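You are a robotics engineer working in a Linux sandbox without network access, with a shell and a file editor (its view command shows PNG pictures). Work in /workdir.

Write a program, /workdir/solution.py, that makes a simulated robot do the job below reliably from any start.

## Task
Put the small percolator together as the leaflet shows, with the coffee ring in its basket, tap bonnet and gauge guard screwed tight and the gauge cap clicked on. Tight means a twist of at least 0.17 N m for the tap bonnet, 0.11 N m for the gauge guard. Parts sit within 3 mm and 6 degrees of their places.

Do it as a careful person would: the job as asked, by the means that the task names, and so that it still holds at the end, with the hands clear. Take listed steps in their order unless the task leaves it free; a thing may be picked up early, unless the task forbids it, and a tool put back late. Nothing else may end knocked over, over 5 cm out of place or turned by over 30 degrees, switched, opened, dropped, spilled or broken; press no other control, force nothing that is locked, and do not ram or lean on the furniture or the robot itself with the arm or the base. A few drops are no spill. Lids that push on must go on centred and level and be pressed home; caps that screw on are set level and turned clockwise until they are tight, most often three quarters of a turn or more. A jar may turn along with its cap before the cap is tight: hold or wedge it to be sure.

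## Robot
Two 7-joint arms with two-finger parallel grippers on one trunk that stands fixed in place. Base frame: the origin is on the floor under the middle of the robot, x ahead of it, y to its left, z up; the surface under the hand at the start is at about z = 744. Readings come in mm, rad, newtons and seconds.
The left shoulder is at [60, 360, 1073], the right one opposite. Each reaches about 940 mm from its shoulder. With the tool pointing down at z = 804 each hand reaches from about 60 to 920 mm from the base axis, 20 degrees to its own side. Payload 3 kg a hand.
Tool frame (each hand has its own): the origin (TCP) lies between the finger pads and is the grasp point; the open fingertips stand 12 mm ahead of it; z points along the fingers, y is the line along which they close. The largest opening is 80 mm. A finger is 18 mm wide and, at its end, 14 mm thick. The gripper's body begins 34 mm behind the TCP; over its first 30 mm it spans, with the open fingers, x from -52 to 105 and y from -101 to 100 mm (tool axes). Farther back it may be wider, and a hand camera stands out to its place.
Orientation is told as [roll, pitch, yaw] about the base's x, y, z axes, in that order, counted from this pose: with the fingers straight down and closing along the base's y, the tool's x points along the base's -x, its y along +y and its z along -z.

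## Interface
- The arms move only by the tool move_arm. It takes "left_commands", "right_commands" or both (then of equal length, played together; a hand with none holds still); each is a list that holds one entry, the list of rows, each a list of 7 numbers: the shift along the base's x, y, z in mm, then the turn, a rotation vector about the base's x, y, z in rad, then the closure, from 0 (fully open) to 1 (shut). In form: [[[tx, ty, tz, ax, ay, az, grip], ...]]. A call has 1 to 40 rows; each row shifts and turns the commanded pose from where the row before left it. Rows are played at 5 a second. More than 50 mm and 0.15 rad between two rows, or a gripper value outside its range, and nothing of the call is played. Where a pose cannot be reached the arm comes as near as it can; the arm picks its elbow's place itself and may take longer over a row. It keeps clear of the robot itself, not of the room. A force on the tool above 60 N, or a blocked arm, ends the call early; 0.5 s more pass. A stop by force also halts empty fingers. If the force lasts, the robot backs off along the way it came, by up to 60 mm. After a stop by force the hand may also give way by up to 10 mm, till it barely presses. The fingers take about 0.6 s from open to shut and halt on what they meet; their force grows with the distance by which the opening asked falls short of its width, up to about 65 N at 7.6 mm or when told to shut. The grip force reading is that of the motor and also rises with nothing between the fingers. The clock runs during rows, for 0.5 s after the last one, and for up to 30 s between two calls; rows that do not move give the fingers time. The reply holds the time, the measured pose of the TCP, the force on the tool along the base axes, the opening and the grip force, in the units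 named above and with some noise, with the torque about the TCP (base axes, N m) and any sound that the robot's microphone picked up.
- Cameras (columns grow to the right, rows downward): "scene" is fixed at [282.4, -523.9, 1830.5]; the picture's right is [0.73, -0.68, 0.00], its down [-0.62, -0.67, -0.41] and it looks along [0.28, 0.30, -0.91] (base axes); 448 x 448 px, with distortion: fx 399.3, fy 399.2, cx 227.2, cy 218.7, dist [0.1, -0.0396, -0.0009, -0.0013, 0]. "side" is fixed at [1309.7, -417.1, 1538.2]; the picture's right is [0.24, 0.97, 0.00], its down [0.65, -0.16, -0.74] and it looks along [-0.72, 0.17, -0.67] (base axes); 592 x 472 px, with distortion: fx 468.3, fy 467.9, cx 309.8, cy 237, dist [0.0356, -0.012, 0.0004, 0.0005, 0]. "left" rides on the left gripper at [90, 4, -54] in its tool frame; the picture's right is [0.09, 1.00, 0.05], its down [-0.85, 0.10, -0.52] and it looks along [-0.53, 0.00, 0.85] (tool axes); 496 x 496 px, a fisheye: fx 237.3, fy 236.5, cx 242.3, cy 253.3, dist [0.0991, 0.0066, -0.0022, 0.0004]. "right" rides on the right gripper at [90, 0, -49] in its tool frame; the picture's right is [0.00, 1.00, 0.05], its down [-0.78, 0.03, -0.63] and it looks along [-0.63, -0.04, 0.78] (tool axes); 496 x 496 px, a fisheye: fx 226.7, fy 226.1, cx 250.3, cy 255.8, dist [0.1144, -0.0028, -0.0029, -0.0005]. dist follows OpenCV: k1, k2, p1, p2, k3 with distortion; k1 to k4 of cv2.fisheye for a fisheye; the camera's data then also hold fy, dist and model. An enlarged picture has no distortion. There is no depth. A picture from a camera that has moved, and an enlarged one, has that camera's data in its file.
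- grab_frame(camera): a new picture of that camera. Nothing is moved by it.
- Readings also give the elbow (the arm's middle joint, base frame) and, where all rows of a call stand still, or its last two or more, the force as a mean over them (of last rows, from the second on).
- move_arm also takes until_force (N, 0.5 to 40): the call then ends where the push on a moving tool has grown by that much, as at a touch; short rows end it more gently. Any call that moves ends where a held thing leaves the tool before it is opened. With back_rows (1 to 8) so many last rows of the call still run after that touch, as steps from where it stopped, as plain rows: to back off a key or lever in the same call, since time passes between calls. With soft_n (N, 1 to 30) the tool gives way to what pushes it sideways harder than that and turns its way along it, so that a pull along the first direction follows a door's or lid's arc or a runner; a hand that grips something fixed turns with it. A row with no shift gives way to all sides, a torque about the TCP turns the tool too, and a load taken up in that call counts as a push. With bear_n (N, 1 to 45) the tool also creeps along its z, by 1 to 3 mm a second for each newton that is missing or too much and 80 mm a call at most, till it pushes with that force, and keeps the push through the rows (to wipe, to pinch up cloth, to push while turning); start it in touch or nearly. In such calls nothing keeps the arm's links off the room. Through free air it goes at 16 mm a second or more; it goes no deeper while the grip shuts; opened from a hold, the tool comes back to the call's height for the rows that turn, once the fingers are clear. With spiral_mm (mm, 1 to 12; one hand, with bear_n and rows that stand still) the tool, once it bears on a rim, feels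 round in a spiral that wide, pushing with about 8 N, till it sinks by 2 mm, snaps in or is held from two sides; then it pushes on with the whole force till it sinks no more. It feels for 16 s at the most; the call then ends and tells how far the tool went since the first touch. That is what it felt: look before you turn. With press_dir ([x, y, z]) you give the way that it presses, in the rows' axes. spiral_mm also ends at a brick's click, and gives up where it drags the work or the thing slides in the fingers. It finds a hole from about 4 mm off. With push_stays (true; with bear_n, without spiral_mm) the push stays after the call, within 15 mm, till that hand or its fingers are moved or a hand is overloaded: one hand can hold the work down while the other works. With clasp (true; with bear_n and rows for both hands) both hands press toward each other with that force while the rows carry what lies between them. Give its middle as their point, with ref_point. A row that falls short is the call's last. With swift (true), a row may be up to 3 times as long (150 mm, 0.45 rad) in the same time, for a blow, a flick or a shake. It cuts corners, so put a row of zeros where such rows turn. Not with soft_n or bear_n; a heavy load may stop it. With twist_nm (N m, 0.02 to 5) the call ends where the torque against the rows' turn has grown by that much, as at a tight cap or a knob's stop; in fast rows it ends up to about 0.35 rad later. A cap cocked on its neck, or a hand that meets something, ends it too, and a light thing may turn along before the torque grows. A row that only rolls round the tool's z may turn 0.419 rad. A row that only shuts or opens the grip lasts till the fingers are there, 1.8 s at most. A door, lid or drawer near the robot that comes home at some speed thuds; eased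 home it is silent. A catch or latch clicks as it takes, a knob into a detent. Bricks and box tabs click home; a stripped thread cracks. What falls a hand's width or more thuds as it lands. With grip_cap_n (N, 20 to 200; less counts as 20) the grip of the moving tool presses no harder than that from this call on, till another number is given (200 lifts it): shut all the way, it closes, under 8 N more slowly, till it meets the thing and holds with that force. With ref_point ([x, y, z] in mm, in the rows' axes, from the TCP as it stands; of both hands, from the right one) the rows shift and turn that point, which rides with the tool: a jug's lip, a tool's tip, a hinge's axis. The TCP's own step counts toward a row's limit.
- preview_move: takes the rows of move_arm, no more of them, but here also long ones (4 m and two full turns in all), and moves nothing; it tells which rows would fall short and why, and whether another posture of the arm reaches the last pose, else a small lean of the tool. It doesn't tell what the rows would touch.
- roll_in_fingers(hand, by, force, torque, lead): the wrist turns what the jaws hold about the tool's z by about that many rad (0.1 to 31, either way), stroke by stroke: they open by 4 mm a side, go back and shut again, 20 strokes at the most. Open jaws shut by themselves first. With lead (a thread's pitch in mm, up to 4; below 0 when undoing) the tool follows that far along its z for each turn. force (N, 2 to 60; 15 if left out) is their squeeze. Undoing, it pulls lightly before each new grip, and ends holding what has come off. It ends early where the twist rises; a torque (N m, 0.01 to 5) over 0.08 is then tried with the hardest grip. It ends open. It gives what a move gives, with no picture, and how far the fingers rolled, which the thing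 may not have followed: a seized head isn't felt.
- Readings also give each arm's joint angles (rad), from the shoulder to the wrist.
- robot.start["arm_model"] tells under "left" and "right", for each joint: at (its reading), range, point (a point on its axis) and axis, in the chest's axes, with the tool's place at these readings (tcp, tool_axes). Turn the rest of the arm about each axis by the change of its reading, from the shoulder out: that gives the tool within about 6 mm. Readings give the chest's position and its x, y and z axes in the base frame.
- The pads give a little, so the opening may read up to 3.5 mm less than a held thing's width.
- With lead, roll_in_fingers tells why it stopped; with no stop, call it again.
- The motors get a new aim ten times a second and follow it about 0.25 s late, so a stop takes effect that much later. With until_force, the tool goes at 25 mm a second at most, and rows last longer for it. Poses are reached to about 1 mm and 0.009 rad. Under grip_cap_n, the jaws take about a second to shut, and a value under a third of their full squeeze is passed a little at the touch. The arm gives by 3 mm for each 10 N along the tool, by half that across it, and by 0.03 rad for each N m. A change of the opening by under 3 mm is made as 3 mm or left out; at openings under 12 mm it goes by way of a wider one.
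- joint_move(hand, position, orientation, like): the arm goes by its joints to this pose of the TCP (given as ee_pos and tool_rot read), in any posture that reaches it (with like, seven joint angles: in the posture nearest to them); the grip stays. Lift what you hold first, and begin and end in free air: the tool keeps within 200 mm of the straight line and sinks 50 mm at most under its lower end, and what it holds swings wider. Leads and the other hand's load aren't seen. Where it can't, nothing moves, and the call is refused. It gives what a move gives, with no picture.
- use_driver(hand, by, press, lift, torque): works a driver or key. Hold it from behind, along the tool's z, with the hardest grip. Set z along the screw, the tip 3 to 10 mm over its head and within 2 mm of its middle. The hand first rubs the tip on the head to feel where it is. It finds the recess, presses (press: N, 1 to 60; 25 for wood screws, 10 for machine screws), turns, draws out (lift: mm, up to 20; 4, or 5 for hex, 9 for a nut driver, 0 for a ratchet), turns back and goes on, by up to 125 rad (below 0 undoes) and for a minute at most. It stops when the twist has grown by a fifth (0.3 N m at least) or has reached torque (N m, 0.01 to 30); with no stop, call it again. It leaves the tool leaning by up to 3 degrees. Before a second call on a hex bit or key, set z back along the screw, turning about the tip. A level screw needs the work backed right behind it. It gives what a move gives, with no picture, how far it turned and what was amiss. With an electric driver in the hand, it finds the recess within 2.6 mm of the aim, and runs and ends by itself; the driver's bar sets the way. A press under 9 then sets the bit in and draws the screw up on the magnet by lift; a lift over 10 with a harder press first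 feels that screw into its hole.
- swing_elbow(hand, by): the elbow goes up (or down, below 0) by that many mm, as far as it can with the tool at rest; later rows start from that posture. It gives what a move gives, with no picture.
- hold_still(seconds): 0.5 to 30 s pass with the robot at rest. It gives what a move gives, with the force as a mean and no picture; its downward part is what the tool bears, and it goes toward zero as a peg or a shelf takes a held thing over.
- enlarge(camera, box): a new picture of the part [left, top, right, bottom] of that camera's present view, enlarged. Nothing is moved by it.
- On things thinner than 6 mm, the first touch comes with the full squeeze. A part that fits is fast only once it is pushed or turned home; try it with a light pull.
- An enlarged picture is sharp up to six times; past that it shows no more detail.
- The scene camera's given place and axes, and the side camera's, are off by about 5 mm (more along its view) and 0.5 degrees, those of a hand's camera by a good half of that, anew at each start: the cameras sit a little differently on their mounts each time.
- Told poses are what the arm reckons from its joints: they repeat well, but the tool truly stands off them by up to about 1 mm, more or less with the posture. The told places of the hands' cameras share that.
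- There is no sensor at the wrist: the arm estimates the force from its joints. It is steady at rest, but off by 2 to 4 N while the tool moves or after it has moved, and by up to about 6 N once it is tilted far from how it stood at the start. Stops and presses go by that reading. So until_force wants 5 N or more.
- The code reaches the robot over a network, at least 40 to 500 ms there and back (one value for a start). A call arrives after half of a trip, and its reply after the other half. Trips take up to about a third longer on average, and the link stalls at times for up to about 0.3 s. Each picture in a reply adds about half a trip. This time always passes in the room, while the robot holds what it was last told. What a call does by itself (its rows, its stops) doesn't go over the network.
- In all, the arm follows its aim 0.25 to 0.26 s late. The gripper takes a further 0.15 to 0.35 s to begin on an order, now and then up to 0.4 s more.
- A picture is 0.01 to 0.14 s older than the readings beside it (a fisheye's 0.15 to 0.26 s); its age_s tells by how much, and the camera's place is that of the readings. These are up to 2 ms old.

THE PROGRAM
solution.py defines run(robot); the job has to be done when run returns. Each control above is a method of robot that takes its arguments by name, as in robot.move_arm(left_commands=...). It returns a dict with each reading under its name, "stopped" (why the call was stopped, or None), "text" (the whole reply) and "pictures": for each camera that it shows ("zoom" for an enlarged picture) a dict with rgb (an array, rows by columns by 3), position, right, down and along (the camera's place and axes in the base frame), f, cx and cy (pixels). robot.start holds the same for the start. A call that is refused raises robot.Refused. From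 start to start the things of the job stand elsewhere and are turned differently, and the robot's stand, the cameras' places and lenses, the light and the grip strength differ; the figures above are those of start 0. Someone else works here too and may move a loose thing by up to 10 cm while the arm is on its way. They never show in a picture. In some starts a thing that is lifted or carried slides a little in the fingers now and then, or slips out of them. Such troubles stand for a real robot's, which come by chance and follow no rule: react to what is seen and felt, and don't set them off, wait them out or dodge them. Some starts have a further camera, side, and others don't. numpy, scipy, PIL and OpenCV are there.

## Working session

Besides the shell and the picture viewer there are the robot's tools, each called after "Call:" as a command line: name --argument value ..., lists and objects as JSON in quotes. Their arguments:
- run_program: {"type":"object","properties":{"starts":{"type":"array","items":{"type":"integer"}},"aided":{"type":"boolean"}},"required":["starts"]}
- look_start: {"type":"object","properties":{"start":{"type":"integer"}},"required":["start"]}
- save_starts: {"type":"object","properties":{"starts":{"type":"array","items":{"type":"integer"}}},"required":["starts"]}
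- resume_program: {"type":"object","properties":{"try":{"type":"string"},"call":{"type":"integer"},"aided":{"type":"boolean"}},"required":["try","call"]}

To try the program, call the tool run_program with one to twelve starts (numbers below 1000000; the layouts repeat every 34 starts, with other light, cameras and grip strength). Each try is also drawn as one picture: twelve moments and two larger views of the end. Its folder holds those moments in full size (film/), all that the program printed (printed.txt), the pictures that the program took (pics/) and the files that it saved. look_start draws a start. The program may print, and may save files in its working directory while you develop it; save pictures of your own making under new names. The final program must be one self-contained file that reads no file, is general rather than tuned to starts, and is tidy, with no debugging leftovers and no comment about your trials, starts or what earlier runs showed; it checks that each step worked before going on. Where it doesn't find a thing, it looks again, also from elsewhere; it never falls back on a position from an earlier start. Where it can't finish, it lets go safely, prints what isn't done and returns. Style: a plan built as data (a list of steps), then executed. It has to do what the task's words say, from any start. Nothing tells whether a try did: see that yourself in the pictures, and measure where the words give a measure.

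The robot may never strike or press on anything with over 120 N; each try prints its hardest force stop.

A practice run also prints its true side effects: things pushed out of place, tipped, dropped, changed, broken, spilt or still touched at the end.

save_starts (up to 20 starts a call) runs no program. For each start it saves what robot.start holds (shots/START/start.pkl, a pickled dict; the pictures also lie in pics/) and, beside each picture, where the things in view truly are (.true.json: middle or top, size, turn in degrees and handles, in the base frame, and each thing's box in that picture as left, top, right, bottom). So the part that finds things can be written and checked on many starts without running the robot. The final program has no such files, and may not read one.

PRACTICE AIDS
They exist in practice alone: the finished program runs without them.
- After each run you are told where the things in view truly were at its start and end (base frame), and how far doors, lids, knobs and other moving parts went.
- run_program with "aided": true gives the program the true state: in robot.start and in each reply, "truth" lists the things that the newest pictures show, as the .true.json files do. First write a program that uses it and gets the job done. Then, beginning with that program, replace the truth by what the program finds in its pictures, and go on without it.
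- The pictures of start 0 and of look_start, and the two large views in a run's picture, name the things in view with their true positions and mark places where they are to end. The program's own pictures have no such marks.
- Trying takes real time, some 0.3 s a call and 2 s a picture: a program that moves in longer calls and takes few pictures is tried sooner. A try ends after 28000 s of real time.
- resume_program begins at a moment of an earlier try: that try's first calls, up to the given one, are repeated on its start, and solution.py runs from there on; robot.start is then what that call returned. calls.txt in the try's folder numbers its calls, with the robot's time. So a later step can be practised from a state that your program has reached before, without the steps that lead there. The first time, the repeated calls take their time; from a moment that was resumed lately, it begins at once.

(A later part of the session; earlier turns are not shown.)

```bash
cd /workdir && cat dev/j_job.py
```

```text
# ---------------------------------------------------------------- the job

THREAD = rad(1070)  # about so far the bonnet and the guard turn before they are tight


class Job(Scout):
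    def approach(self, part):
        """Brings a hand right over the part, looking on the way; tells the move that it is to make."""
        scene, ready, sought = self.scene, None, set()
        for _ in range(8):
            if part.name not in scene.poses and not self.find(part.name, scene.last[part.name], SHOVE + 60):
                raise DeadEnd(f"the {part.name} was not found")
            move = self.planner.move(part)
            hand, take = move.hand, move.take
            D.log(" plan", hand.side, "direct" if move.direct else "RELAY", np.degrees(take.angles).round(), np.degrees(move.put.angles).round(), move.cost)  #D
            if hand is ready and hand.offset(take) < 10:
                return move
            ready, low = None, max(scene.cloud(part.name)[:, 2].max() + 32, scene.table + 80, take.p[2] + 35)
            if abs(hand.gap - part.width - part.play) > 2:
                hand.open(part.width + part.play)
            for height in [scene.table + CLEAR] * int(low < scene.table + CLEAR - 30) + [low]:
                self.travel(hand, take.shifted((height - take.p[2]) * UP))
                if not self.review(hand, take.p, sought):
                    break
            else:
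                hand.first_view = hand.zoom(scene.cloud(part.name))
                if scene.refine(part.name, [hand.first_view], 4, FAINT):
                    ready = hand
                else:
                    scene.forget(part.name)
        raise Trouble(f"no hand got over the {part.name}")

    def take(self, part, move):
        hand, scene, pose = move.hand, self.scene, self.scene.poses[part.name]
        above = move.take.shifted((hand.aim.p[2] - move.take.p[2] - 8) * UP).pose
        hand.play(line(hand.aim, above, 5) + line(above, move.take.pose, 5), until_force=TOUCH)
        if hand.pose.p[2] > move.take.p[2] + 5:
            raise Trouble(f"the hand met something over the {part.name}")
        things, views = scene.things(part.name), [hand.first_view, hand.zoom(scene.cloud(part.name))]
        fit = Fitting(part.shape, pose, views, (1.5, 1.5, 1.5) + (0.03 * fallen(pose),) * 3, things).solve(2.5)
        D.fit("at", part.name, fit, pose, views[1].tool)  #D
        if fit.match < FAINT:
            raise Trouble(f"the {part.name} was not where the hand came down")
        grasp = pose.into(move.take.p)[2] * UP
        miss = (move.take.p - hand.pose.p + fit.pose.out(grasp) - pose.out(grasp)) * (1, 1, not hand.reply["stopped"])
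        if norm(miss) > 1.5:
            hand.shift(miss, 2, until_force=TOUCH)
        hand.shut(GRIP)
        held = hand.pose.inverse() @ fit.pose
        hand.part, hand.held = part, held.shifted(vec(0, -held.out(grasp)[1] - part.aside, 0))
        scene.forget(part.name)
        D.log("  shut gap", hand.gap, "miss", miss)  #D
        hand.refit(things, 0.5)
        hand.follow([hand.stance.shifted(height * UP) for height in (4, 10, 18, 30)])

    def let_go(self, hand):
        """Opens the fingers and draws them up clear of the part."""
        part, pose = hand.part, hand.pose @ hand.held
        hand.open(part.width + RELEASE)
        hand.part = None
        self.scene.note(part.name, pose)
        hand.shift(max(self.scene.cloud(part.name)[:, 2].max() + 32 - hand.aim.p[2], 25) * UP, 12)

    def set_down(self, hand, planned=None):
        """Sets the held part on a free spot, as near as may be to the planned stance."""
        part, scene = hand.part, self.scene
        spots = scene.free_spots(part)
        for height in (45, 30):
            stances = self.planner.rests(hand, part, hand.held, scene.relief(), spots)
            if not stances:
                raise Trouble(f"there is no free spot for the {part.name}")
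            planned = min(stances, key=lambda stance: stance.cost + (planned is not None and stance.distance(planned)))
            self.travel(hand, planned.shifted(height * UP))
            with suppress(Trouble):
                hand.refit(scene.things(), 1.5)
        hand.play(line(hand.aim, planned.shifted(5 * UP).pose, 5)
                  + line(planned.shifted(5 * UP).pose, planned.shifted(-1.5 * UP).pose, 1.3), until_force=TOUCH)
        self.let_go(hand)

    def fit_pot(self, part, views, reaches):
        """Finds the pot anew, most exactly at the part's seat; tells whether it was seen."""
        scene, fit = self.scene, best_of([])
        guess = scene.poses[POT].shifted((scene.table - scene.poses[POT].p[2]) / 2 * UP)
        for reach in reaches:
            doubt = (0.7 * reach, 0.7 * reach, 1.0, 0, 0, 0.005 * reach)
            fit = Fitting(SHAPES[POT], guess, views, doubt, scene.things(POT), scene.seat(part, part.entry)).solve(reach)
            D.fit("pot", POT, fit, scene.poses[POT], views[-1].tool, part.seat + part.entry * UP)  #D
            if fit.match > 0.42:
                scene.note(POT, fit.pose)
                return True
        return False

    def mouth(self, part, views):
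        """Where the part enters what it goes onto."""
        scene = self.scene
        if part.onto == POT:
            return scene.seat(part, part.entry).p
        onto, pose = PARTS[part.onto], scene.poses[part.onto]
        fit = Fitting(onto.shape, pose, views, (0.6, 0.6, 0.8, 0.012, 0.012, 0), scene.things(onto.name), pose).solve(3)
        D.fit("onto", onto.name, fit, pose, views[-1].tool, (part.entry - onto.home) * UP)  #D
        if fit.match > FAINT:
            scene.note(onto.name, fit.pose)
        return scene.poses[onto.name].out((part.entry - onto.home) * UP)

    def hover(self, hand):
        """The stance in which the held part hangs over its seat, and how far it can go down from there."""
        part = hand.part
        puts = self.planner.puts(hand, part, hand.held, self.planner.room(part))
        for put in sorted(puts, key=lambda put: put.cost + min(2, hand.offset(put) / 20) + hand.offset(put) / 900):
            depth = self.scene.seat(part, part.entry + HOVER).p[2] - (put.pose @ hand.held).p[2]
            hover = put.shifted(depth * UP)
            if hand.offset(hover) < 10 or self.way(hand, hand.stance, hover):
                return hover, depth
        raise Trouble(f"the {part.name} cannot reach its place as it lies in the fingers")

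    def line_up(self, hand):
        """Holds the part over its seat and looks at both; tells where it enters and how low its foot can go."""
        part, scene, wide = hand.part, self.scene, hand.part.shape.radius > 40
        hover, _ = self.hover(hand)
        steps = [(part.shape.radius + 8) * level(hover.yaw + swing) for swing in (0, 0.6, -0.6, 1.2, -1.2) if wide]
        asides = [hover.shifted(step + 42 * UP) for step in steps]
        self.travel(hand, next((aside for aside in asides if self.planner.fits(hand, aside)), hover.shifted(42 * UP)))
        around = scene.seat(part, part.entry).out(np.r_[circle(24, 0), circle(24, -40)])
        hand.refit(scene.things(), 1.2)
        views = [hand.past_part(view) for view in (hand.frame(), hand.zoom(around, 60 * wide + 5))]
        if not self.fit_pot(part, views, (4, 10, 25)):
            raise Trouble("the pot is not where it was")
        hover, depth = self.hover(hand)
        self.travel(hand, hover)
        near = hand.zoom(np.r_[around, (hand.pose @ hand.held).out(part.shape.cloud)], 20 * wide + 4)
        hand.refit(scene.things(), 0.8, near)
        views = views[not wide:] + [hand.past_part(near)]
        self.fit_pot(part, views, (2,))
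        mouth = self.mouth(part, views)
        return mouth, mouth[2] + HOVER - depth

    def lower(self, hand, mouth, floor):
        """Lowers the held part upright through the mouth; tells the height of its foot in the pot."""
        part, scene = hand.part, self.scene
        base = mouth[2] - part.entry
        floor -= 2.5 * (floor < base + part.rest + 0.5)
        R = attitude(vec(hand.stance.yaw, *righting(hand.held)))
        centre = scene.seat(part, 0).p if part.onto == "pump stem" else mouth
        heights = [mouth[2] + HOVER] * 2
        while heights[-1] > floor:
            slow = heights[-1] > mouth[2] - 22 or heights[-1] < max(floor, base + part.inside * part.push) + 12
            heights.append(max(floor, heights[-1] - (1.5 if slow else 5)))
        shares = np.interp(heights, (mouth[2] - 45, mouth[2] - 15), (1, 0))
        poses = [Pose(vec(*(mouth + share * (centre - mouth))[:2], height) - R @ hand.held.p, R)
                 for share, height in zip(shares, heights)]
        hand.play(line(hand.aim, poses[0], 3) + poses[1:], until_force=TOUCH)
        D.log("  lowered to", (hand.pose @ hand.held).p[2] - base, "floor", floor - base, "off", ((hand.pose @ hand.held).p - mouth)[:2], "F", hand.reading("ft_force"))  #D
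        hand.refit(scene.things(), 0.6)
        D.truly(part)  #D
        return (hand.pose @ hand.held).p[2] - base

    @contextmanager
    def pot_held(self, busy):
        """The other hand holds the pot down while this one presses beside it; tells whether the pot stands firm."""
        hand, central = self.hands[busy is self.hands[0]], busy.part.seat is AXIS
        way = None if central else self.planner.brace(hand, busy)
        D.log("  brace", way and (way[-1].p - self.scene.poses[POT].p, np.degrees(way[-1].angles), way[-1].cost))  #D
        if not way:
            yield central
            return
        hand.open(1)
        try:
            hand.follow(way)
            hand.bear(22, push_stays=True)
            D.log("  braced", hand.pose.p - way[-1].p, hand.reading("ft_force"))  #D
            yield True
        finally:
            hand.shift(12 * UP, 6)
            hand.follow(way[:np.argmin([stance.distance(hand.stance) for stance in way])][::-1])

    def press(self, hand, base):
        """Presses the held part harder and harder, till it clicks or sinks no more."""
        part, before = hand.part, np.inf
        with self.pot_held(hand) as firm:
            for force in (18, 28, 36, 44, 44):
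                hand.bear(force, grip_cap_n=max(GRIP, 1.4 * force))
                height, clicked = (hand.pose @ hand.held).p[2] - base, "heard" in hand.reply["text"]
                D.log("  pressed", force, "to", height, "F", hand.reading("ft_force"), "gap", hand.gap); hand.zoom((hand.pose @ hand.held).out(part.shape.cloud), 20); D.truly(part)  #D
                if height < part.home + 2.5 and (clicked or not firm or force > 30 and before - height < 0.8):
                    break
                before = height
            self.let_go(hand)

    def insert(self, hand):
        part = hand.part
        for peck in (0, -1.3, 1.3, 0, -2.4, 2.4):
            mouth, floor = self.line_up(hand)
            height = self.lower(hand, mouth + peck * level(hand.stance.yaw), floor)
            if height < part.inside:
                return self.press(hand, mouth[2] - part.entry) if part.push else self.let_go(hand)
            D.log("  BLOCKED", height)  #D
            hand.shift((part.entry + HOVER - height) * UP, 6)
        raise Trouble(f"the {part.name} did not go in")

    def inspect(self, hand, part, height):
        """Looks from where the hand is, and in doubt from higher up, whether the part sits at this height."""
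        scene, shape, views = self.scene, part.shape, []
        doubt = (3, 3, 0.6) if part.aside else (0.6, 0.6, 2.5)
        for rise in (0, 45):
            if rise:
                hand.shift(rise * UP)
            cloud = scene.seat(part, height).out(np.r_[shape.cloud, circle(22, -25), circle(22, part.entry - height)])
            views += [hand.zoom(cloud)] + ([hand.frame()] if part.seat is AXIS else [])
            scene.note(part.name, scene.seat(part, height))
            self.fit_pot(part, views, (2,))
            seat = scene.seat(part, height)
            fit = best_of(Fitting(shape, seat @ upright(lift * UP, 2 * pi * k / shape.spins), views,
                                  doubt + (0.015, 0.015, 0.4 * (shape.spins > 1)), scene.things(part.name)).solve(4)
                          for lift in span(0, (part.entry - height) * bool(rise), 9) for k in range(shape.spins))
            off = seat.into(fit.pose.out(shape.middle)) - shape.middle
            D.fit("inspect", part.name, fit, seat); D.log("  off", off, np.degrees(fit.pose.lean)); D.truly(part)  #D
            if fit.match > FAINT and norm(off) < 2.8 and fit.pose.lean < rad(5.5):
                scene.note(part.name, fit.pose)
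                return True
        if fit.match > SEEN:
            scene.note(part.name, fit.pose)
        else:
            scene.forget(part.name)
        return False

    def recover(self):
        """Gets both hands empty and up into free air."""
        for hand in self.hands:
            if hand.part:
                self.scene.last[hand.part.name] = hand.pose.p
                if hand.gap < EMPTY:
                    hand.part = None
            if hand.aim.p[2] < self.scene.table + HIGH - 40:
                hand.shift(40 * UP, 10)
            if hand.part:
                self.set_down(hand)

    def fit(self, name):
        """Takes a part to its seat, trying anew till it is seen to sit there."""
        part, reason = PARTS[name], "it did not sit right"
        for _ in range(10):
            try:
                self.recover() if any(hand.part for hand in self.hands) else None
                move = self.approach(part)
                self.take(part, move)
                if not move.direct:
                    self.set_down(move.hand, move.put)
                    continue
                self.insert(move.hand)
                if self.inspect(move.hand, part, part.rest):
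                    return self.scene.seated.append(name)
                D.log("  NOT SEATED")  #D
            except DeadEnd:
                raise
            except Trouble as trouble:
                reason = trouble
                D.log("  TROUBLE", trouble)  #D
                with suppress(Trouble):
                    self.recover()
        raise DeadEnd(reason)

    def centre(self, hand, part, views):
        """Looks where a part on its thread stands now; the pot has gone with it."""
        scene, pose, spins = self.scene, self.scene.poses[part.name], part.shape.spins
        views.append(hand.zoom(scene.cloud(part.name)))
        fit = best_of(Fitting(part.shape, upright(pose.p, 2 * pi * k / spins), views[-2:], (2, 2, 1, 0, 0, 0.3 * (spins > 1)),
                              scene.things(part.name)).solve(4) for k in range(spins))
        D.fit("centre", part.name, fit, pose, hand.pose, part.bite * UP); D.truly(part)  #D
        if fit.match < FAINT:
            raise Trouble(f"the {part.name} is not seen on its thread")
        scene.note(POT, scene.poses[POT].shifted((fit.pose.p - pose.p) * (1, 1, 0)))
        scene.note(part.name, fit.pose)

    def turn_on(self, part, twist):
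        """Turns a part by long and light strokes, at last by short and firm ones, till it bears well over this twist."""
        scene, views = self.scene, []
        hand, stance, sweep = self.planner.sweep(part)
        within, clear = stance.pose.shifted(-scene.seat(part, part.home).p), (part.shape.height - part.bite + 25) * UP

        def arc(first, last, step):
            return [upright(scene.poses[part.name].p, -yaw) @ within for yaw in span(first, last, step)]

        hand.open(part.width + RELEASE + 4)
        self.travel(hand, stance.shifted(clear + part.thread * UP))
        self.centre(hand, part, views)
        hand.go(arc(0, 0, 1)[0], 5, until_force=TOUCH)
        if hand.pose.p[2] > arc(0, 0, 1)[0].p[2] + 5:
            raise Trouble(f"the hand met something over the {part.name}")
        self.centre(hand, part, views)
        turned, grip, borne = 0.0, 0, 0
        for count in range(36):
            angle = min(sweep, rad(22) if grip else THREAD - turned)
            stroke = arc(0, angle, 0.07 if grip else 0.14)
            hand.shut(grip or LIGHT_GRIP, stroke[1:] + stroke[-1:] * 2)
            loaded, pushed, gripped = hand.reading("ft_torque")[2], hand.reading("ft_force"), hand.gap > part.width - 5
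            hand.open(part.width + RELEASE)
            felt = (loaded - hand.reading("ft_torque")[2]) * gripped
            D.log("  stroke", round(np.degrees(angle)), "grip", grip, "F", pushed - hand.reading("ft_force"), "T", loaded, "twist", felt)  #D
            turned, borne = turned + angle, (borne + 1) * (felt > twist + 0.1)
            if borne == 2:
                hand.shift(clear, 12)
                return hand
            if felt > 0.12 or turned > THREAD - rad(20):
                grip = min(grip + 6 * (felt > 0.12 and not borne), 50) if grip else 32
            else:
                grip = 0
            look = count % 3 == 0 or felt > 0.12 or norm((pushed - hand.reading("ft_force"))[:2]) > 3
            if look:
                self.centre(hand, part, views := [])
            hand.play(arc(angle, 0, 0.3), swift=True)
            if look:
                self.centre(hand, part, views)
                hand.go(arc(0, 0, 1)[0])
        raise DeadEnd(f"the {part.name} did not get tight")

    def screw(self, name, twist):
        """Screws a part tight, and makes sure that it sits at its place then."""
        part, reason = PARTS[name], "it did not screw down"
        for _ in range(3):
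            try:
                hand = self.turn_on(part, twist)
                self.fit_pot(part, [hand.frame()], (8, 20))
                if self.inspect(hand, part, part.home):
                    return
            except DeadEnd:
                raise
            except Trouble as trouble:
                reason = trouble
                D.log("  TROUBLE", trouble)  #D
                self.recover()
        raise DeadEnd(reason)

    def withdraw(self):
        """Lets go safely and takes both hands clear."""
        with suppress(Trouble):
            self.recover()
        for hand in self.hands:
            self.park(hand)


PLAN = [
    ("survey",),
    ("fit", "pump stem"),
    ("fit", "stem spring"),
    ("fit", "basket"),
    ("fit", "coffee ring"),
    ("fit", "spreader plate"),
    ("fit", "lid"),
    ("fit", "seat cup"),
    ("fit", "tap spring"),
    ("fit", "bonnet"),
    ("screw", "bonnet", 0.17),
    ("fit", "gauge guard"),
    ("screw", "gauge guard", 0.11),
    ("fit", "sight tube"),
    ("fit", "gauge cap"),
]


def run(robot):
    robot = D.wrap(robot)  #D
    job = Job(robot)
    for index, (action, *details) in enumerate(PLAN):
        try:
            D.log("STEP", action, *details)  #D
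            getattr(job, action)(*details)
        except Trouble as trouble:
            print(f"Stopped: {trouble}. Not done: " + ", ".join(" ".join(step[:2]) for step in PLAN[index:]))
            break
    job.withdraw()
```

```bash
cd /workdir && cat dev/h_planner.py dev/f_arm.py
```

```text
# ---------------------------------------------------------------- choosing hands and stances

@dataclass(frozen=True)
class Move:
    hand: "Hand"
    take: Stance
    put: Stance
    held: Pose    # the part in the tool's frame
    direct: bool  # to the part's seat, and not to a spot from which it is taken anew

    @cached_property
    def cost(self):
        detour = min(3, self.hand.offset(self.take) / 8) + norm(self.take.p - self.hand.aim.p) / 800
        return self.take.cost + self.put.cost + 0.15 * abs(self.take.yaw - self.put.yaw) + detour

    @property
    def end(self):
        return self.put.pose @ self.held


class Planner:
    def __init__(self, hands, scene):
        self.hands, self.scene = hands, scene

    def room(self, part):
        """The relief without the part and what lies within it on its seat."""
        within = [name for name in self.scene.seated if PARTS[name].seat is part.seat
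                  and (part.seat is not AXIS or name == part.onto) and not part.aside]
        return self.scene.relief(part.name, *within)

    def grips(self, hand, part, pose, relief, angles, rise, offset=0.0):
        """The stances in which the part lies between the pads, `offset` off their middle."""
        R, (yaw, _, tilt) = attitude(angles), angles.T
        height = part.bite + 8.5 * np.cos(tilt) + 8.85 * np.abs(np.sin(tilt))
        if fallen(pose):
            height[:] = min(part.bite + 8, part.shape.height - 3)
        p = pose.p + height[:, None] * pose.axis + part.aside * R[..., 1] - PAD * R[..., 2] + offset * level(yaw)
        fingers = finger_points(part.width, part.width + part.play)
        return rate(hand.chain, relief, p, angles, fingers, rise, self.scene.table + CLEAR)

    def takes(self, hand, part, pose, relief, rolls):
        if fallen(pose):
            return self.grips(hand, part, pose, relief, lattice(heading(pose.axis) + vec(0, pi), rolls, TILTS), 8)
        rise, offsets = (part.shape.height - part.bite - 5.5, (0, -4.5, 4.5)) if part.shape.size < 15 else (3, (0,))
        return [replace(take, cost=take.cost + abs(offset) / 2) for offset in offsets for roll in rolls
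                for take in self.grips(hand, part, pose, relief, lattice(FINE_YAWS if roll else YAWS, [roll], TILTS), rise, offset)]

    def puts(self, hand, part, held, relief):
        """The stances in which the held part is on its seat."""
        roll, tilt = righting(held)
        if not -rad(80) < tilt < rad(55):
            return []
        angles = lattice(YAWS, [roll], [tilt])
        p = self.scene.seat(part, part.rest).p - apply(attitude(angles), held.p)
        top = p[:, 2] + (RIM if part.seat is AXIS else part.entry) + 25 - part.rest
        return rate(hand.chain, relief, p, angles, finger_points(part.width, part.width + RELEASE), part.drop, top)

    def rests(self, hand, part, held, relief, spots):
        """The stances in which the held part stands on one of the spots, or else lies on it, or else touches it."""
        roll, tilt = righting(held)
        for lean in [0] + [sign * rad(lean) for lean, _ in part.shape.lying[:1] for sign in (1, -1)] + [-tilt]:
            angles = np.tile(lattice(YAWS, [roll], [wrap(tilt + lean)]), (len(spots), 1))
            R = attitude(angles)
            p = np.repeat(spots, len(YAWS), 0) - apply(R, held.out(part.shape.middle)) * (1, 1, 0)
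            p -= (held.out(part.shape.cloud) @ R[0, 2]).min() * UP
            fingers = finger_points(part.width, part.width + part.play)
            stances = rate(hand.chain, relief, p, angles, fingers, 12 if lean == -tilt else 3, p[:, 2] + 80)
            if stances:
                return stances
        return []

    def fits(self, hand, stance):
        """Whether the hand, with what it holds, can take this stance."""
        load = load_of(hand.part, hand.held)
        return bool(rate(hand.chain, self.scene.relief(), stance.p[None], stance.angles[None], load, 0, stance.p[2]))

    def options(self, part, pose, direct, rolls=(0.0,)):
        """Moves that take the part from this pose: the best for each way to end, best first."""
        relief, room, moves, tries = self.scene.relief(part.name), self.room(part), [], {}
        spots = None if direct else self.scene.free_spots(part)
        for hand in self.hands:
            groups = {}
            for take in self.takes(hand, part, pose, room if self.scene.at_seat(part, pose) else relief, rolls):
                held = take.pose.inverse() @ pose
                groups.setdefault((*np.rint(20 * held.axis), *np.rint(held.p / 3)), []).append((take, held))
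            for group in groups.values():
                held = group[0][1]
                puts = self.puts(hand, part, held, room) if direct else self.rests(hand, part, held, relief, spots)
                moves += [Move(hand, take, put, held, direct) for take, held in group[:5] for put in puts]
        for move in sorted(moves, key=lambda move: move.cost):
            end = move.end
            kind = (*np.rint(end.out(part.shape.middle)[:2] / 50), *np.rint(1.2 * end.axis), direct and move.take.tilt)
            if tries.setdefault(kind, 0) < 6:
                over = move.put.shifted((self.scene.seat(part, part.entry + HOVER).p[2] - end.p[2] if direct else 30) * UP)
                way = route(move.hand.chain, relief, move.take.shifted(30 * UP), over, load_of(part, move.held))
                tries[kind] += 6 if way else 1
                yield from [move] if way else []

    def move(self, part):
        """The best move to the part's seat, or to a spot from which that is much easier."""
        pose = self.scene.poses[part.name]
        for rolls in ([0], [-7, 7], [-14, 14], [-20, 20]):
            rolls = np.radians(rolls)
            plans = [(move.cost, move) for move in islice(self.options(part, pose, True), int(rolls[0] == 0))]
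            if not plans or plans[0][0] > 15:
                plans += [(move.cost + onward.cost + 4, move)
                          for move in islice(self.options(part, pose, False, rolls), 20 if fallen(pose) else 6)
                          for onward in islice(self.options(part, move.end, True), 1)]
            if plans:
                return min(plans, key=lambda plan: plan[0])[1]
        raise Trouble(f"neither hand can bring the {part.name} to its place")

    def sweep(self, part):
        """The hand, its first stance and the angle for the longest stroke that screws the part on."""
        pose, room, step, sweeps = self.scene.seat(part, part.home), self.room(part), FINE_YAWS[1], []
        for hand in self.hands:
            for tilt in TILTS[np.abs(TILTS) < rad(31)]:
                run = []
                stances = self.grips(hand, part, pose, room, lattice(FINE_YAWS, [0], [tilt]), 0.5)
                for stance in sorted(stances, key=lambda stance: stance.yaw):
                    run = (run[-24:] if run and stance.yaw - run[-1].yaw < 1.5 * step else []) + [stance]
                    worth = len(run) - 1.5 * np.mean([one.cost for one in run]) - norm(hand.aim.p - stance.p) / 150
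                    sweeps += [(worth, hand, stance, stance.yaw - run[0].yaw)] if len(run) > 3 else []
        if not sweeps:
            raise Trouble(f"no hand has room to turn the {part.name}")
        return max(sweeps, key=lambda sweep: sweep[0])[1:]

    def brace(self, hand, busy):
        """The way to a stance just over the lid that keeps clear of the busy arm, or None."""
        relief, lid, fingers = self.scene.relief(), self.scene.poses["lid"], finger_points(0, 0)
        for centres, radius in busy.chain.balls(busy.joints) + [(busy.aim.out(HAND), 8)]:
            for centre in centres:
                relief.add_ball(centre, radius + 12)
        spots = np.r_[[59 * UP], spun(vec(55, 32), heading(lid.p - busy.aim.p) + vec(-1, 0, 1))] + lid.p
        angles = lattice(YAWS, np.radians([-15, 0, 15]), np.radians([-30, -15, 0, 15, 28]))
        p = np.repeat(spots, len(angles), 0)
        stances = rate(hand.chain, relief, p, np.tile(angles, (len(spots), 1)), fingers, 10, p[:, 2])
        ways = (route(hand.chain, relief, hand.stance, stance.shifted(5 * UP), fingers) for stance in stances[:12])
        return min(filter(None, ways), key=lambda way: way[-1].cost + max(step.p[2] for step in way) / 30, default=None)

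    def lookout(self, point, height, tried=()):
        """A hand and a stance at this height from which it sees the point, away from the eyes tried."""
        relief, choices = self.scene.relief(), []
        grid = lattice(YAWS, [0], np.radians([0, -15]), np.radians([0, 15, 28, 40]))
        angles, slant = grid[:, :3], UP - np.tan(grid[:, 3:]) * level(grid[:, 0])
        for hand in self.hands:
            bracket = attitude(angles) @ hand.bracket.p
            p = point + (self.scene.table + height + bracket[:, 2:] - point[2]) * slant - bracket
            for stance in rate(hand.chain, relief, p, angles, finger_points(0, WIDEST), 0, p[:, 2]):
                eye = stance.pose.out(hand.bracket.p)
                cost = (stance.cost + 2.5 * norm((eye - point)[:2]) / (eye - point)[2] + norm(stance.p - hand.aim.p) / 300
                        + 0.5 * abs(stance.yaw - hand.chain.unwrap(hand.aim.p, hand.stance.yaw))
                        + 6 * sum(max(0, 1 - norm((eye - other)[:2]) / 220) for other in tried))
                choices.append((cost, hand, stance))
        if not choices:
            raise Trouble("no hand can look there")
        return min(choices, key=lambda choice: choice[0])[1:]


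# ---------------------------------------------------------------- the hands

GRIP, LIGHT_GRIP, TOUCH = 25, 20, 6.5  # N


class Arm:
    def __init__(self, robot, side):
        self.robot, self.side, self.reply = robot, side, robot.start
        self.chain, self.aim, self.settled = Chain(robot.start, side), self.pose, True
        self.closure = 1 - min(self.gap, WIDEST) / WIDEST

    def reading(self, name):
        return np.array(self.reply[f"{self.side}_{name}"], float)

    @property
    def pose(self):
        axes = Rotation.from_euler("xyz", self.reading("tool_rot")).as_matrix() @ TOOL_DOWN
        return Pose(self.reading("ee_pos"), axes)

    @property
    def stance(self):
        return stance_of(self.aim)

    @property
    def joints(self):
        return self.reading("joint angles")[None]

    @property
    def gap(self):
        return float(self.reading("finger_gap"))

    def offset(self, stance):
        """How far the hand is from being right over or under this stance, turns counted in."""
        return norm((stance.p - self.aim.p)[:2]) + 100 * norm((stance.pose.R - self.aim.R).ravel())

    def ask(self, control, **arguments):
        try:
            return getattr(self.robot, control)(**arguments)
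        except self.robot.Refused as refusal:
            raise Trouble(f"{control} was refused: {refusal}") from None

    def act(self, control, **arguments):
        self.reply, self.settled = self.ask(control, **arguments), False
        D.acted(self, control, arguments)  #D

    def play(self, poses, **options):
        """Goes through the poses, a row each; tells why it stopped early, or None."""
        for first in range(0, len(poses), 40):
            chunk = poses[first:first + 40]
            rows = [[*map(float, b.p - a.p), *map(float, rotvec(b.R @ a.R.T)), self.closure]
                    for a, b in zip([self.aim] + chunk, chunk)]
            self.act("move_arm", **{f"{self.side}_commands": [rows]}, **options)
            now, moved = self.pose, norm(chunk[-1].p - self.aim.p) > 5
            if self.reply["stopped"] or "bear_n" in options or norm(now.p - chunk[-1].p) > 15:
                self.aim = now
            else:  # rows add up, so the aim is drawn to where the hand comes to rest in free air
                self.aim = between(chunk[-1], now, 0.35 * (moved and norm(self.reading("ft_force")) < TOUCH))
            if self.reply["stopped"]:
                return self.reply["stopped"]
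        return None

    def go(self, goal, step=35, **options):
        return self.play(line(self.aim, goal, step), **options)

    def shift(self, shift, step=35, **options):
        return self.go(self.aim.shifted(shift), step, **options)

    def follow(self, stances):
        """Travels along a route, and raises the elbow whenever it has sunk aside."""
        poses = [self.aim]
        for stance in stances:
            poses += line(poses[-1], stance.pose, 42)
        poses = poses[1:]
        while poses:
            if len(poses) > 4 and abs(self.joints[0, 2]) > 0.3:
                self.act("swing_elbow", hand=self.side, by=150)
            q, count = self.joints, 0
            while count < len(poses) and (count < 4 or abs(q[0, 2]) < 0.55):
                q, _ = self.chain.solve(poses[count].p[None], poses[count].R[None], q, 3)
                count += 1
            stop = self.play(poses[:count])
            if stop or norm(self.pose.p - poses[count - 1].p) > 10:
                raise Trouble(f"the {self.side} arm was held up on its way ({stop})")
            poses = poses[count:]

    def bear(self, force, **options):
        self.play([self.aim] * 9, bear_n=force, press_dir=[0, 0, -1], **options)

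    def open(self, gap):
        self.closure = 1 - min(gap, WIDEST) / WIDEST
        self.play([self.aim])

    def shut(self, force, then=()):
        self.closure = 1.0
        self.play([self.aim, *then], grip_cap_n=force)


class Hand(Arm):
    """An arm with its camera, and the part that it holds with that part's pose in the tool's frame."""

    def __init__(self, robot, side):
        super().__init__(robot, side)
        self.lens = View(robot.start["pictures"][side])
        self.bracket, self.mount = self.pose.inverse() @ self.lens.camera, ORIGIN
        self.part = self.held = self.first_view = None

    def shoot(self, control, name, **arguments):
        if not self.settled:
            time.sleep(0.25)  # a picture is that much older than its readings
            self.settled = True
        view = View(self.ask(control, camera=self.side, **arguments)["pictures"][name], self.mount)
        view.tool = view.camera @ (self.bracket @ self.mount).inverse()
        view.covers = [(hand_shape(round(self.gap)), view.tool)]
        D.shot(self, view)  #D
        return view

    def frame(self):
        return self.shoot("grab_frame", self.side)

    def zoom(self, points, margin=8):
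        """An enlarged view of these points and so many mm around them."""
        points = (self.pose @ self.bracket @ self.mount).into(points)
        pixels = self.lens.project(self.lens.camera.out(points))
        margin *= self.lens.focal[0] / norm(points.mean(0))
        middle = (pixels.min(0) + pixels.max(0)) / 2
        half = np.maximum(pixels.max(0) - middle + margin, 30)
        low, high = (middle - half).clip(10, self.lens.size - 70), (middle + half).clip(70, self.lens.size - 10)
        return self.shoot("enlarge", "zoom", box=[int(edge) for edge in (*low, *high)])

    def calibrate(self):
        if self.gap < WIDEST - 1:
            self.open(WIDEST)
        corners = vec(*[(x, y, z) for x in (-12, 14) for y, z in ((36, 16), (58, 16), (40, -34), (72, -34))])
        views = [self.zoom(self.pose.out(corners * (1, sign, 1)), 0) for sign in (1, -1)]
        for view in views:
            view.covers = []
        mount, match = find_mount(views, views[0].tool, round(self.gap))
        D.log("mount", self.side, match, mount.p, np.degrees(rotvec(mount.R)))  #D
        if match > SEEN:
            self.mount = self.mount @ mount
        return match > SEEN

    def past_part(self, view):
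        """The view with the held part blocking it."""
        view = copy(view)
        view.covers = view.covers + [(self.part.shape, view.tool @ self.held)]
        return view

    def refit(self, things, slide, view=None):
        """Finds anew how the held part lies in the fingers; it may have slid by so much along its axis."""
        part = self.part
        if not max(EMPTY, part.width - 7) < self.gap < part.width + 3:
            raise Trouble(f"the {part.name} is not between the fingers")
        view = view or self.zoom((self.pose @ self.held).out(part.shape.cloud))
        tool, pose, spin = view.tool, view.tool @ self.held, 0.1 * (part.shape.spins > 1)
        about = pose @ upright(pose.into(tool.p)[2] * UP, heading(tool.R[:, 1] @ pose.R) - pi / 2)
        shape = part.shape
        if part.soft:
            pose, shapes = Pose(pose.p, about.R), [shape.squeezed(share) for share in span(0.48, 0.88, 0.04)]
            shape = max(shapes, key=lambda one: Fitting(one, pose, [view], (0.4, 0.6, 0.3, 0.01, 0.01, 0), things, about).solve(1).match)
        fit = Fitting(shape, pose, [view], (1.2, 0.6, slide, 0.012, 0.03, spin), things, about).solve(3)
        if fit.sight < 0.3:
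            return
        if fit.match < SURE:
            slid = best_of(Fitting(shape, pose, [view], (5, 1.5, 6, 0.08, 0.25, 4 * spin), things, about).solve(reach)
                           for reach in (6, 0.5 * shape.size))
            fit = slid if slid.match > fit.match + 0.04 else fit
        D.fit("held", part.name, fit, pose, tool)  #D
        if fit.match < FAINT:
            raise Trouble(f"the {part.name} is not seen in the fingers")
        self.held = tool.inverse() @ fit.pose
```

```bash
cd /workdir && cat dev/a_geom.py dev/b_kin.py dev/c_parts.py dev/e_plan.py
```

```text
"""Puts the small percolator together as its leaflet shows.

Lengths are in mm and angles in rad. A part's frame has its origin in the middle of its
foot and its z along its axis; the pot's x points at the tap.
"""
import time
from contextlib import contextmanager, suppress
from copy import copy
from dataclasses import dataclass, field, replace
from functools import cached_property, lru_cache
from itertools import islice
from math import atan2, ceil, cos, pi, radians as rad, sin

import cv2
import numpy as np
from scipy.spatial import cKDTree
from scipy.spatial.transform import Rotation


class Trouble(Exception):
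    """Something did not work; the text says what."""


class DeadEnd(Trouble):
    """A trouble that trying again does not mend."""


# ---------------------------------------------------------------- geometry

UP = np.array([0.0, 0.0, 1.0])
TOOL_DOWN = np.diag([-1.0, 1.0, -1.0])


def vec(*values):
    return np.array(values, float)


def norm(v):
    return np.sqrt(np.sum(np.square(v), axis=-1))


def unit(v):
    return v / (norm(v)[..., None] + 1e-12)


def wrap(angle):
    return (angle + pi) % (2 * pi) - pi


def heading(v):
    return np.arctan2(v[..., 1], v[..., 0])


def level(angle):
    """The level unit vector with this heading."""
    return np.stack([np.cos(angle), np.sin(angle), np.zeros_like(angle, float)], -1)


def turn(rotvec):
    rotvec = np.asarray(rotvec, float)
    return Rotation.from_rotvec(rotvec.reshape(-1, 3)).as_matrix().reshape(rotvec.shape + (3,))


def rotvec(matrix):
    return Rotation.from_matrix(matrix).as_rotvec()


def apply(matrix, v):
    return np.einsum("...ij,...j->...i", matrix, v)


def attitude(angles):
    """The tool's axes for (yaw, roll, tilt); the tilt leans the hand to its camera's side."""
    return Rotation.from_euler("ZXY", angles * vec(1, 1, -1)).as_matrix() @ TOOL_DOWN


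def lattice(*axes):
    return np.stack(np.meshgrid(*axes, indexing="ij"), -1).reshape(-1, len(axes))


def span(low, high, step):
    return np.linspace(low, high, ceil(abs(high - low) / step) + 1)


def box_points(low, high, step):
    """Points on the faces of a box."""
    points = lattice(*[span(a, b, step) for a, b in zip(low, high)])
    return points[(np.isclose(points, low) | np.isclose(points, high)).any(1)]


@dataclass(frozen=True)
class Pose:
    p: np.ndarray
    R: np.ndarray = field(default_factory=lambda: np.eye(3))

    def __matmul__(self, other):
        return Pose(self.p + self.R @ other.p, self.R @ other.R)

    def inverse(self):
        return Pose(-self.p @ self.R, self.R.T)

    def out(self, points):
        return points @ self.R.T + self.p

    def into(self, points):
        return (points - self.p) @ self.R

    def shifted(self, shift):
        return Pose(self.p + shift, self.R)

    @property
    def axis(self):
        return self.R[:, 2]

    @property
    def lean(self):
        return float(np.arccos(np.clip(self.R[2, 2], -1, 1)))


def between(start, goal, share):
    return Pose(start.p + share * (goal.p - start.p), turn(share * rotvec(goal.R @ start.R.T)) @ start.R)


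def line(start, goal, step):
    """Poses that lead straight from start to goal."""
    count = max(1, ceil(norm(goal.p - start.p) / step), ceil(norm(rotvec(goal.R @ start.R.T)) / 0.13))
    return [between(start, goal, (k + 1) / count) for k in range(count)]


def fallen(pose):
    return pose.lean > rad(25)


def upright(p, yaw=0.0):
    return Pose(np.asarray(p, float), turn(yaw * UP))


# ---------------------------------------------------------------- kinematics

class Chain:
    """One arm's joints; all methods work on many postures at once."""

    def __init__(self, start, side):
        model, axes = start["arm_model"][side], np.array(start["chest axes"])
        chest = Pose(np.array(start["chest position"]), axes.T)
        self.at = np.array(model["at"])
        self.low, self.high = np.array(model["range"]).T
        self.points = chest.out(np.array(model["point"]))
        self.axes = unit(np.array(model["axis"]) @ axes)
        tool_axes = Rotation.from_matrix(np.array(model["tool_axes"]).T).as_matrix()
        self.tool = chest @ Pose(np.array(model["tcp"]), tool_axes)
        self.shoulder = self.points[0]
        self.sense = np.sign(self.axes[0, 2])

    def forward(self, q):
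        """The tool's place and axes, and each joint's point and axis."""
        R, shift = np.tile(np.eye(3), (len(q), 1, 1)), np.zeros((len(q), 3))
        points, axes = [], []
        for point, axis, angle in zip(self.points, self.axes, (q - self.at).T):
            points.append(R @ point + shift)
            axes.append(R @ axis)
            K = np.cross(np.eye(3), axis)
            R = R @ (np.eye(3) + np.multiply.outer(np.sin(angle), K)
                     + np.multiply.outer(1 - np.cos(angle), K @ K))
            shift = points[-1] - R @ point
        return R @ self.tool.p + shift, R @ self.tool.R, np.stack(points, 1), np.stack(axes, 1)

    def solve(self, p, R, q, rounds, straighten=0.0):
        """Postures for the poses, by least steps from q, and by how many mm each misses."""
        for _ in range(rounds):
            at, axes_now, points, axes = self.forward(q)
            error = np.c_[(p - at) / 300, rotvec(R @ axes_now.transpose(0, 2, 1))]
            miss = 300 * norm(error)
            error *= np.minimum(1, 120 / (miss + 1e-9))[:, None]
            Jt = np.concatenate([np.cross(axes, at[:, None] - points) / 300, axes], 2)
            J = Jt.transpose(0, 2, 1)
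            pull = -straighten * q * (np.arange(7) == 2)
            step = np.linalg.solve(J @ Jt + 2e-3 * np.eye(6), (error - apply(J, pull))[..., None])
            q = np.clip(q + pull + (Jt @ step)[..., 0], self.low, self.high)
        return q, miss

    def unwrap(self, p, yaw):
        """The yaw among its equals that the last joint can take at p."""
        middle = heading(p - self.shoulder) - self.sense * (self.low[6] + self.high[6]) / 2
        return middle + wrap(yaw - middle)

    def posture(self, p, angles):
        """Postures with the elbow up for these poses, and the least room left to a limit."""
        bearing = heading(p - self.shoulder)
        q = np.tile(vec(0, 0.4, 0, 1.9, 0, 0.9, 0), (len(p), 1))
        q[:, 0], q[:, 6] = self.sense * bearing, self.sense * (bearing - self.unwrap(p, angles[:, 0]))
        q, miss = self.solve(p, attitude(angles), q, 22, straighten=0.5)
        return q, np.where(miss < 2, self.slack(q), -1.0)

    def slack(self, q):
        stretched = q[:, 3] - 0.6
        return np.minimum(np.minimum(q - self.low, self.high - q).min(1), stretched)

    def balls(self, q):
        """The (centres, radius) of balls that fill the wrist, the forearm and the elbow."""
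        _, _, points, axes = self.forward(q)
        wrist, across = points[:, 5], axes[:, 5]
        back = axes[:, 4] * np.sign(np.sum(axes[:, 4] * (points[:, 3] - wrist), 1))[:, None]
        return [(points[:, 3], 70)] + [(wrist + along * back + aside * across, radius) for along, aside, radius in (
            (0, 0, 55), (0, 75, 52), (0, -75, 52), (75, 80, 38), (75, -80, 38), (140, 60, 40),
            (140, -60, 40), (220, 0, 60), (300, 0, 62), (380, 0, 62))]

    def underside(self, q):
        rim = np.r_[[-UP], 0.8 * level(np.arange(6) * pi / 3) - 0.6 * UP]
        return np.concatenate([centre[:, None] + radius * rim for centre, radius in self.balls(q)], 1)


@dataclass(frozen=True)
class Part:
    """How a part is handled. Heights are those of its foot over the pot's foot."""
    name: str
    tray: int            # the tray at which it is sought first
    width: float         # its width between the fingers
    bite: float          # how far over its foot the fingertips hold it
    seat: np.ndarray     # its axis in the pot's frame
    onto: str            # the thing on which it is centred
    entry: float         # where it meets that thing
    inside: float        # once it is this low, it has found its way in
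    home: float          # where it ends
    drop: float = 2.0    # how far over its home it may be let go where the hand has no room
    thread: float = 0.0  # how far it sinks as it is screwed on
    push: bool = False   # it has to be pressed home
    soft: bool = False   # the fingers press it flat
    tippy: bool = False  # it lies on its side as readily as it stands
    aside: float = 0.0   # how far off its axis it is held
    play: float = 16.0   # by how much the fingers open wider to take it

    @property
    def shape(self):
        return SHAPES[self.name]

    @property
    def rest(self):
        return self.home + self.thread


PARTS = {part.name: part for part in (
    Part("pump stem", 0, 10, 135, AXIS, POT, 72, 64.5, 62, drop=10),
    Part("stem spring", 0, 17.7, 3, AXIS, "pump stem", 211.7, 200, 133, drop=62),
    Part("basket", 0, 18, 36, AXIS, "pump stem", 211.7, 185, 149.5, drop=30),
    Part("coffee ring", 1, 36, 5, AXIS, "basket", 211.7, 223, 152, drop=68, aside=33.5, play=12),
    Part("spreader plate", 0, 27, 6, AXIS, "basket", 211.7, 195, 192),
    Part("lid", 1, 32.6, 31, AXIS, POT, 223.2, 222.2, 217.5, push=True),
    Part("seat cup", 0, 8, 28, TAP, POT, 97.4, 95, 74, push=True, soft=True),
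    Part("tap spring", 0, 14.8, 2.5, TAP, "seat cup", 111.8, 107, 90, drop=13),
    Part("bonnet", 0, 34.5, 11, TAP, POT, 111.8, 95.3, 89, thread=4.4, tippy=True),
    Part("gauge guard", 1, 21.7, 105, GAUGE, POT, 88.3, 87.9, 82.5, thread=4.5),
    Part("sight tube", 1, 13, 118, GAUGE, "gauge guard", 207.1, 110, 90.5, drop=12),
    Part("gauge cap", 1, 29.5, 7, GAUGE, "gauge guard", 217.1, 210.5, 201, push=True))}


# ---------------------------------------------------------------- planning

WIDEST = 80.0
EMPTY = 1.5     # shut fingers that are nearer to each other hold nothing
PAD = 3.5       # the pads' middle lies this far ahead of the TCP
RELEASE = 8.0   # the fingers open by this much to let go
HOVER = 8.0     # a part is lined up this far over what it goes onto
CLEAR = 185.0   # this far over the table the hand clears all loose parts
HIGH = 335.0    # and this far it clears everything
HAND = np.concatenate([
    box_points((-21, -101, -60), (21, 101, -34), 14), box_points((-29, -101, -105), (29, 101, -70), 18),
    box_points((-52, -17, -82), (-30, 17, -44), 13), box_points((30, -26, -92), (107, 26, -46), 15),
    (46 * level(span(0, 2 * pi, 0.3)) + span(-230, -110, 20)[:, None, None] * UP).reshape(-1, 3),
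    box_points((-25, -88, -160), (25, 88, -125), 25)])
YAWS, FINE_YAWS = np.arange(24) * pi / 12, np.arange(72) * pi / 36
TILTS = np.radians([-54, -48, -42, -36, -29, -22, -15, -8, 0, 8, 15, 22, 28])


def finger_points(inner, outer):
    """The room that both fingers take at openings between inner and outer."""
    one = np.concatenate([
        box_points((-9, inner / 2 + 3, -5), (9, outer / 2 + 14, 12), 4.5),
        box_points((-10, inner / 2 + 12, -34), (10, outer / 2 + 25, -16), 7)])
    return np.r_[one, one * vec(1, -1, 1)]


class Relief:
    """How high things stand over the table, as a map."""

    CELL, CORNER, SIZE = 2.0, vec(-100, -1000), (700, 1000)

    def __init__(self, table, clouds):
        points = np.concatenate([np.zeros((1, 3)), *clouds])
        self.maps = {0: np.full(self.SIZE, table, np.float32)}
        np.maximum.at(self.maps[0], self.cells(points), points[:, 2].astype(np.float32))

    def cells(self, points):
        index = np.rint((points[..., :2] - self.CORNER) / self.CELL).astype(int)
        return index[..., 0].clip(0, self.SIZE[0] - 1), index[..., 1].clip(0, self.SIZE[1] - 1)

    def add_ball(self, centre, radius):
        steps = lattice(*[span(-radius, radius, self.CELL)] * 2)
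        steps = steps[norm(steps) < radius]
        np.maximum.at(self.maps[0], self.cells(centre[:2] + steps), centre[2] + np.sqrt(radius ** 2 - norm(steps) ** 2))

    def lack(self, points, aside, above):
        """By how much each set of points must rise to keep these distances."""
        if aside not in self.maps:
            size = 2 * ceil(aside / self.CELL) + 1
            disc = cv2.getStructuringElement(cv2.MORPH_ELLIPSE, (size, size))
            self.maps[aside] = cv2.dilate(self.maps[0], disc)
        return np.max(self.maps[aside][self.cells(points)] + above - points[..., 2], -1)


@dataclass(frozen=True)
class Stance:
    """A pose of one hand, and how awkward it is."""
    p: np.ndarray
    yaw: float
    roll: float = 0.0
    tilt: float = 0.0
    cost: float = 0.0

    @property
    def angles(self):
        return vec(self.yaw, self.roll, self.tilt)

    @cached_property
    def pose(self):
        return Pose(self.p, attitude(self.angles))

    def shifted(self, shift):
        return replace(self, p=self.p + shift)

    def distance(self, other):
        return norm(self.p - other.p) + 100 * norm(wrap(self.angles - other.angles))


def stance_of(pose):
    return Stance(pose.p, *Rotation.from_matrix(pose.R @ TOOL_DOWN).as_euler("ZXY") * (1, 1, -1))


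def righting(held):
    """The hand's roll and tilt at which a part held like this is upright."""
    x, y, z = held.axis
    return np.arcsin(y), atan2(-x, -z)


def load_of(part, held):
    return np.r_[finger_points(part.width, part.width), held.out(part.shape.cloud[::7])]


def carried(points, p, R):
    return p[:, None] + points @ R.transpose(0, 2, 1)


def rate(chain, relief, p, angles, fingers, rise, top):
    """The stances that can be had at most `rise` above p and left upward to `top`, best first."""
    R = attitude(angles)
    hand, tips = carried(HAND, p, R), carried(fingers, p, R)
    lack = np.maximum(relief.lack(hand, 5, 3.5), relief.lack(tips, 2, 1.2)).clip(0)
    keep = (lack <= rise) & (norm(p - chain.shoulder) < 1050)
    if not keep.any():
        return []
    cramped = ((relief.lack(hand, 14, 9) > lack).astype(float) + (relief.lack(hand, 9, 5) > lack)
               + 1.5 * (relief.lack(tips, 5, 0) > lack + 3))[keep]
    p, angles, lack = (p + lack[:, None] * UP)[keep], angles[keep], lack[keep]
    angles[:, 0] = chain.unwrap(p, angles[:, 0])
    q, slack = chain.posture(p, angles)
    high = np.c_[p[:, :2], np.maximum(p[:, 2] + 30, np.broadcast_to(top, keep.shape)[keep])]
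    slack = np.minimum(slack, chain.posture(high, angles)[1] + 0.04)
    arm = chain.underside(q)
    fine = (slack > 0.08) & (relief.lack(arm, 14, 5) <= 0)
    across = (0.3 - p[:, 1] / chain.shoulder[1]).clip(0)
    cost = (cramped + (relief.lack(arm, 30, 30) > 0) + (norm(angles[:, 1:] * (2, 1)) / rad(20)) ** 2
            + 4 * lack / (rise + 2) + 2 * (1 - slack / 0.4).clip(0) ** 2
            + 0.03 * q[:, 6] ** 2 + 0.5 * q[:, 4] ** 2 + 2 * across ** 2)
    return [Stance(p[i], *angles[i], cost[i]) for i in np.argsort(cost) if fine[i]]


def arch(heights):
    """The lowest profile without dips that lies over all these heights."""
    n = np.arange(len(heights))
    i, j, k = n[:, None, None], n[None, :, None], n[None, None, :]
    chord = heights[i] + (heights[j] - heights[i]) * (k - i) / np.maximum(j - i, 1)
    return np.where((i <= k) & (k <= j), chord, -np.inf).max((0, 1))


def route(chain, relief, start, goal, load):
    """Stances that lead up from start, over everything and down to goal, or None."""
    first, last = (replace(end, yaw=chain.unwrap(end.p, end.yaw)).angles for end in (start, goal))
    count = 2 + int(max(norm(goal.p - start.p) / 32, norm(last - first) / 0.12))
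    share, angles = np.linspace(0, 1, count), np.linspace(first, last, count)
    R, points = attitude(angles), np.r_[HAND, load]
    for margin, pull in ((26, 0), (26, 70), (26, -70), (14, 0), (14, 70), (14, 140), (9, 40)):
        p = np.linspace(start.p, goal.p, count)
        p -= (pull * np.sin(pi * share))[:, None] * level(heading(p - chain.shoulder))
        lack = np.maximum(relief.lack(carried(points, p, R), margin, margin), 0)
        p[:, 2] += np.maximum.reduce([np.r_[0, lack[:-1]], lack, np.r_[lack[1:], 0]])
        for _ in range(3):
            p[:, 2] = arch(p[:, 2])
            q, slack = chain.posture(p, angles)
            lack = relief.lack(chain.underside(q), margin, margin).clip(0)
            p[:, 2] += 1.5 * lack
            if slack.min() < 0.02 or not lack.any():
                break
        if slack.min() >= 0.02 and not lack.any():
            return [Stance(place, *turned) for place, turned in zip(p, angles)] + [goal]
    return None
```

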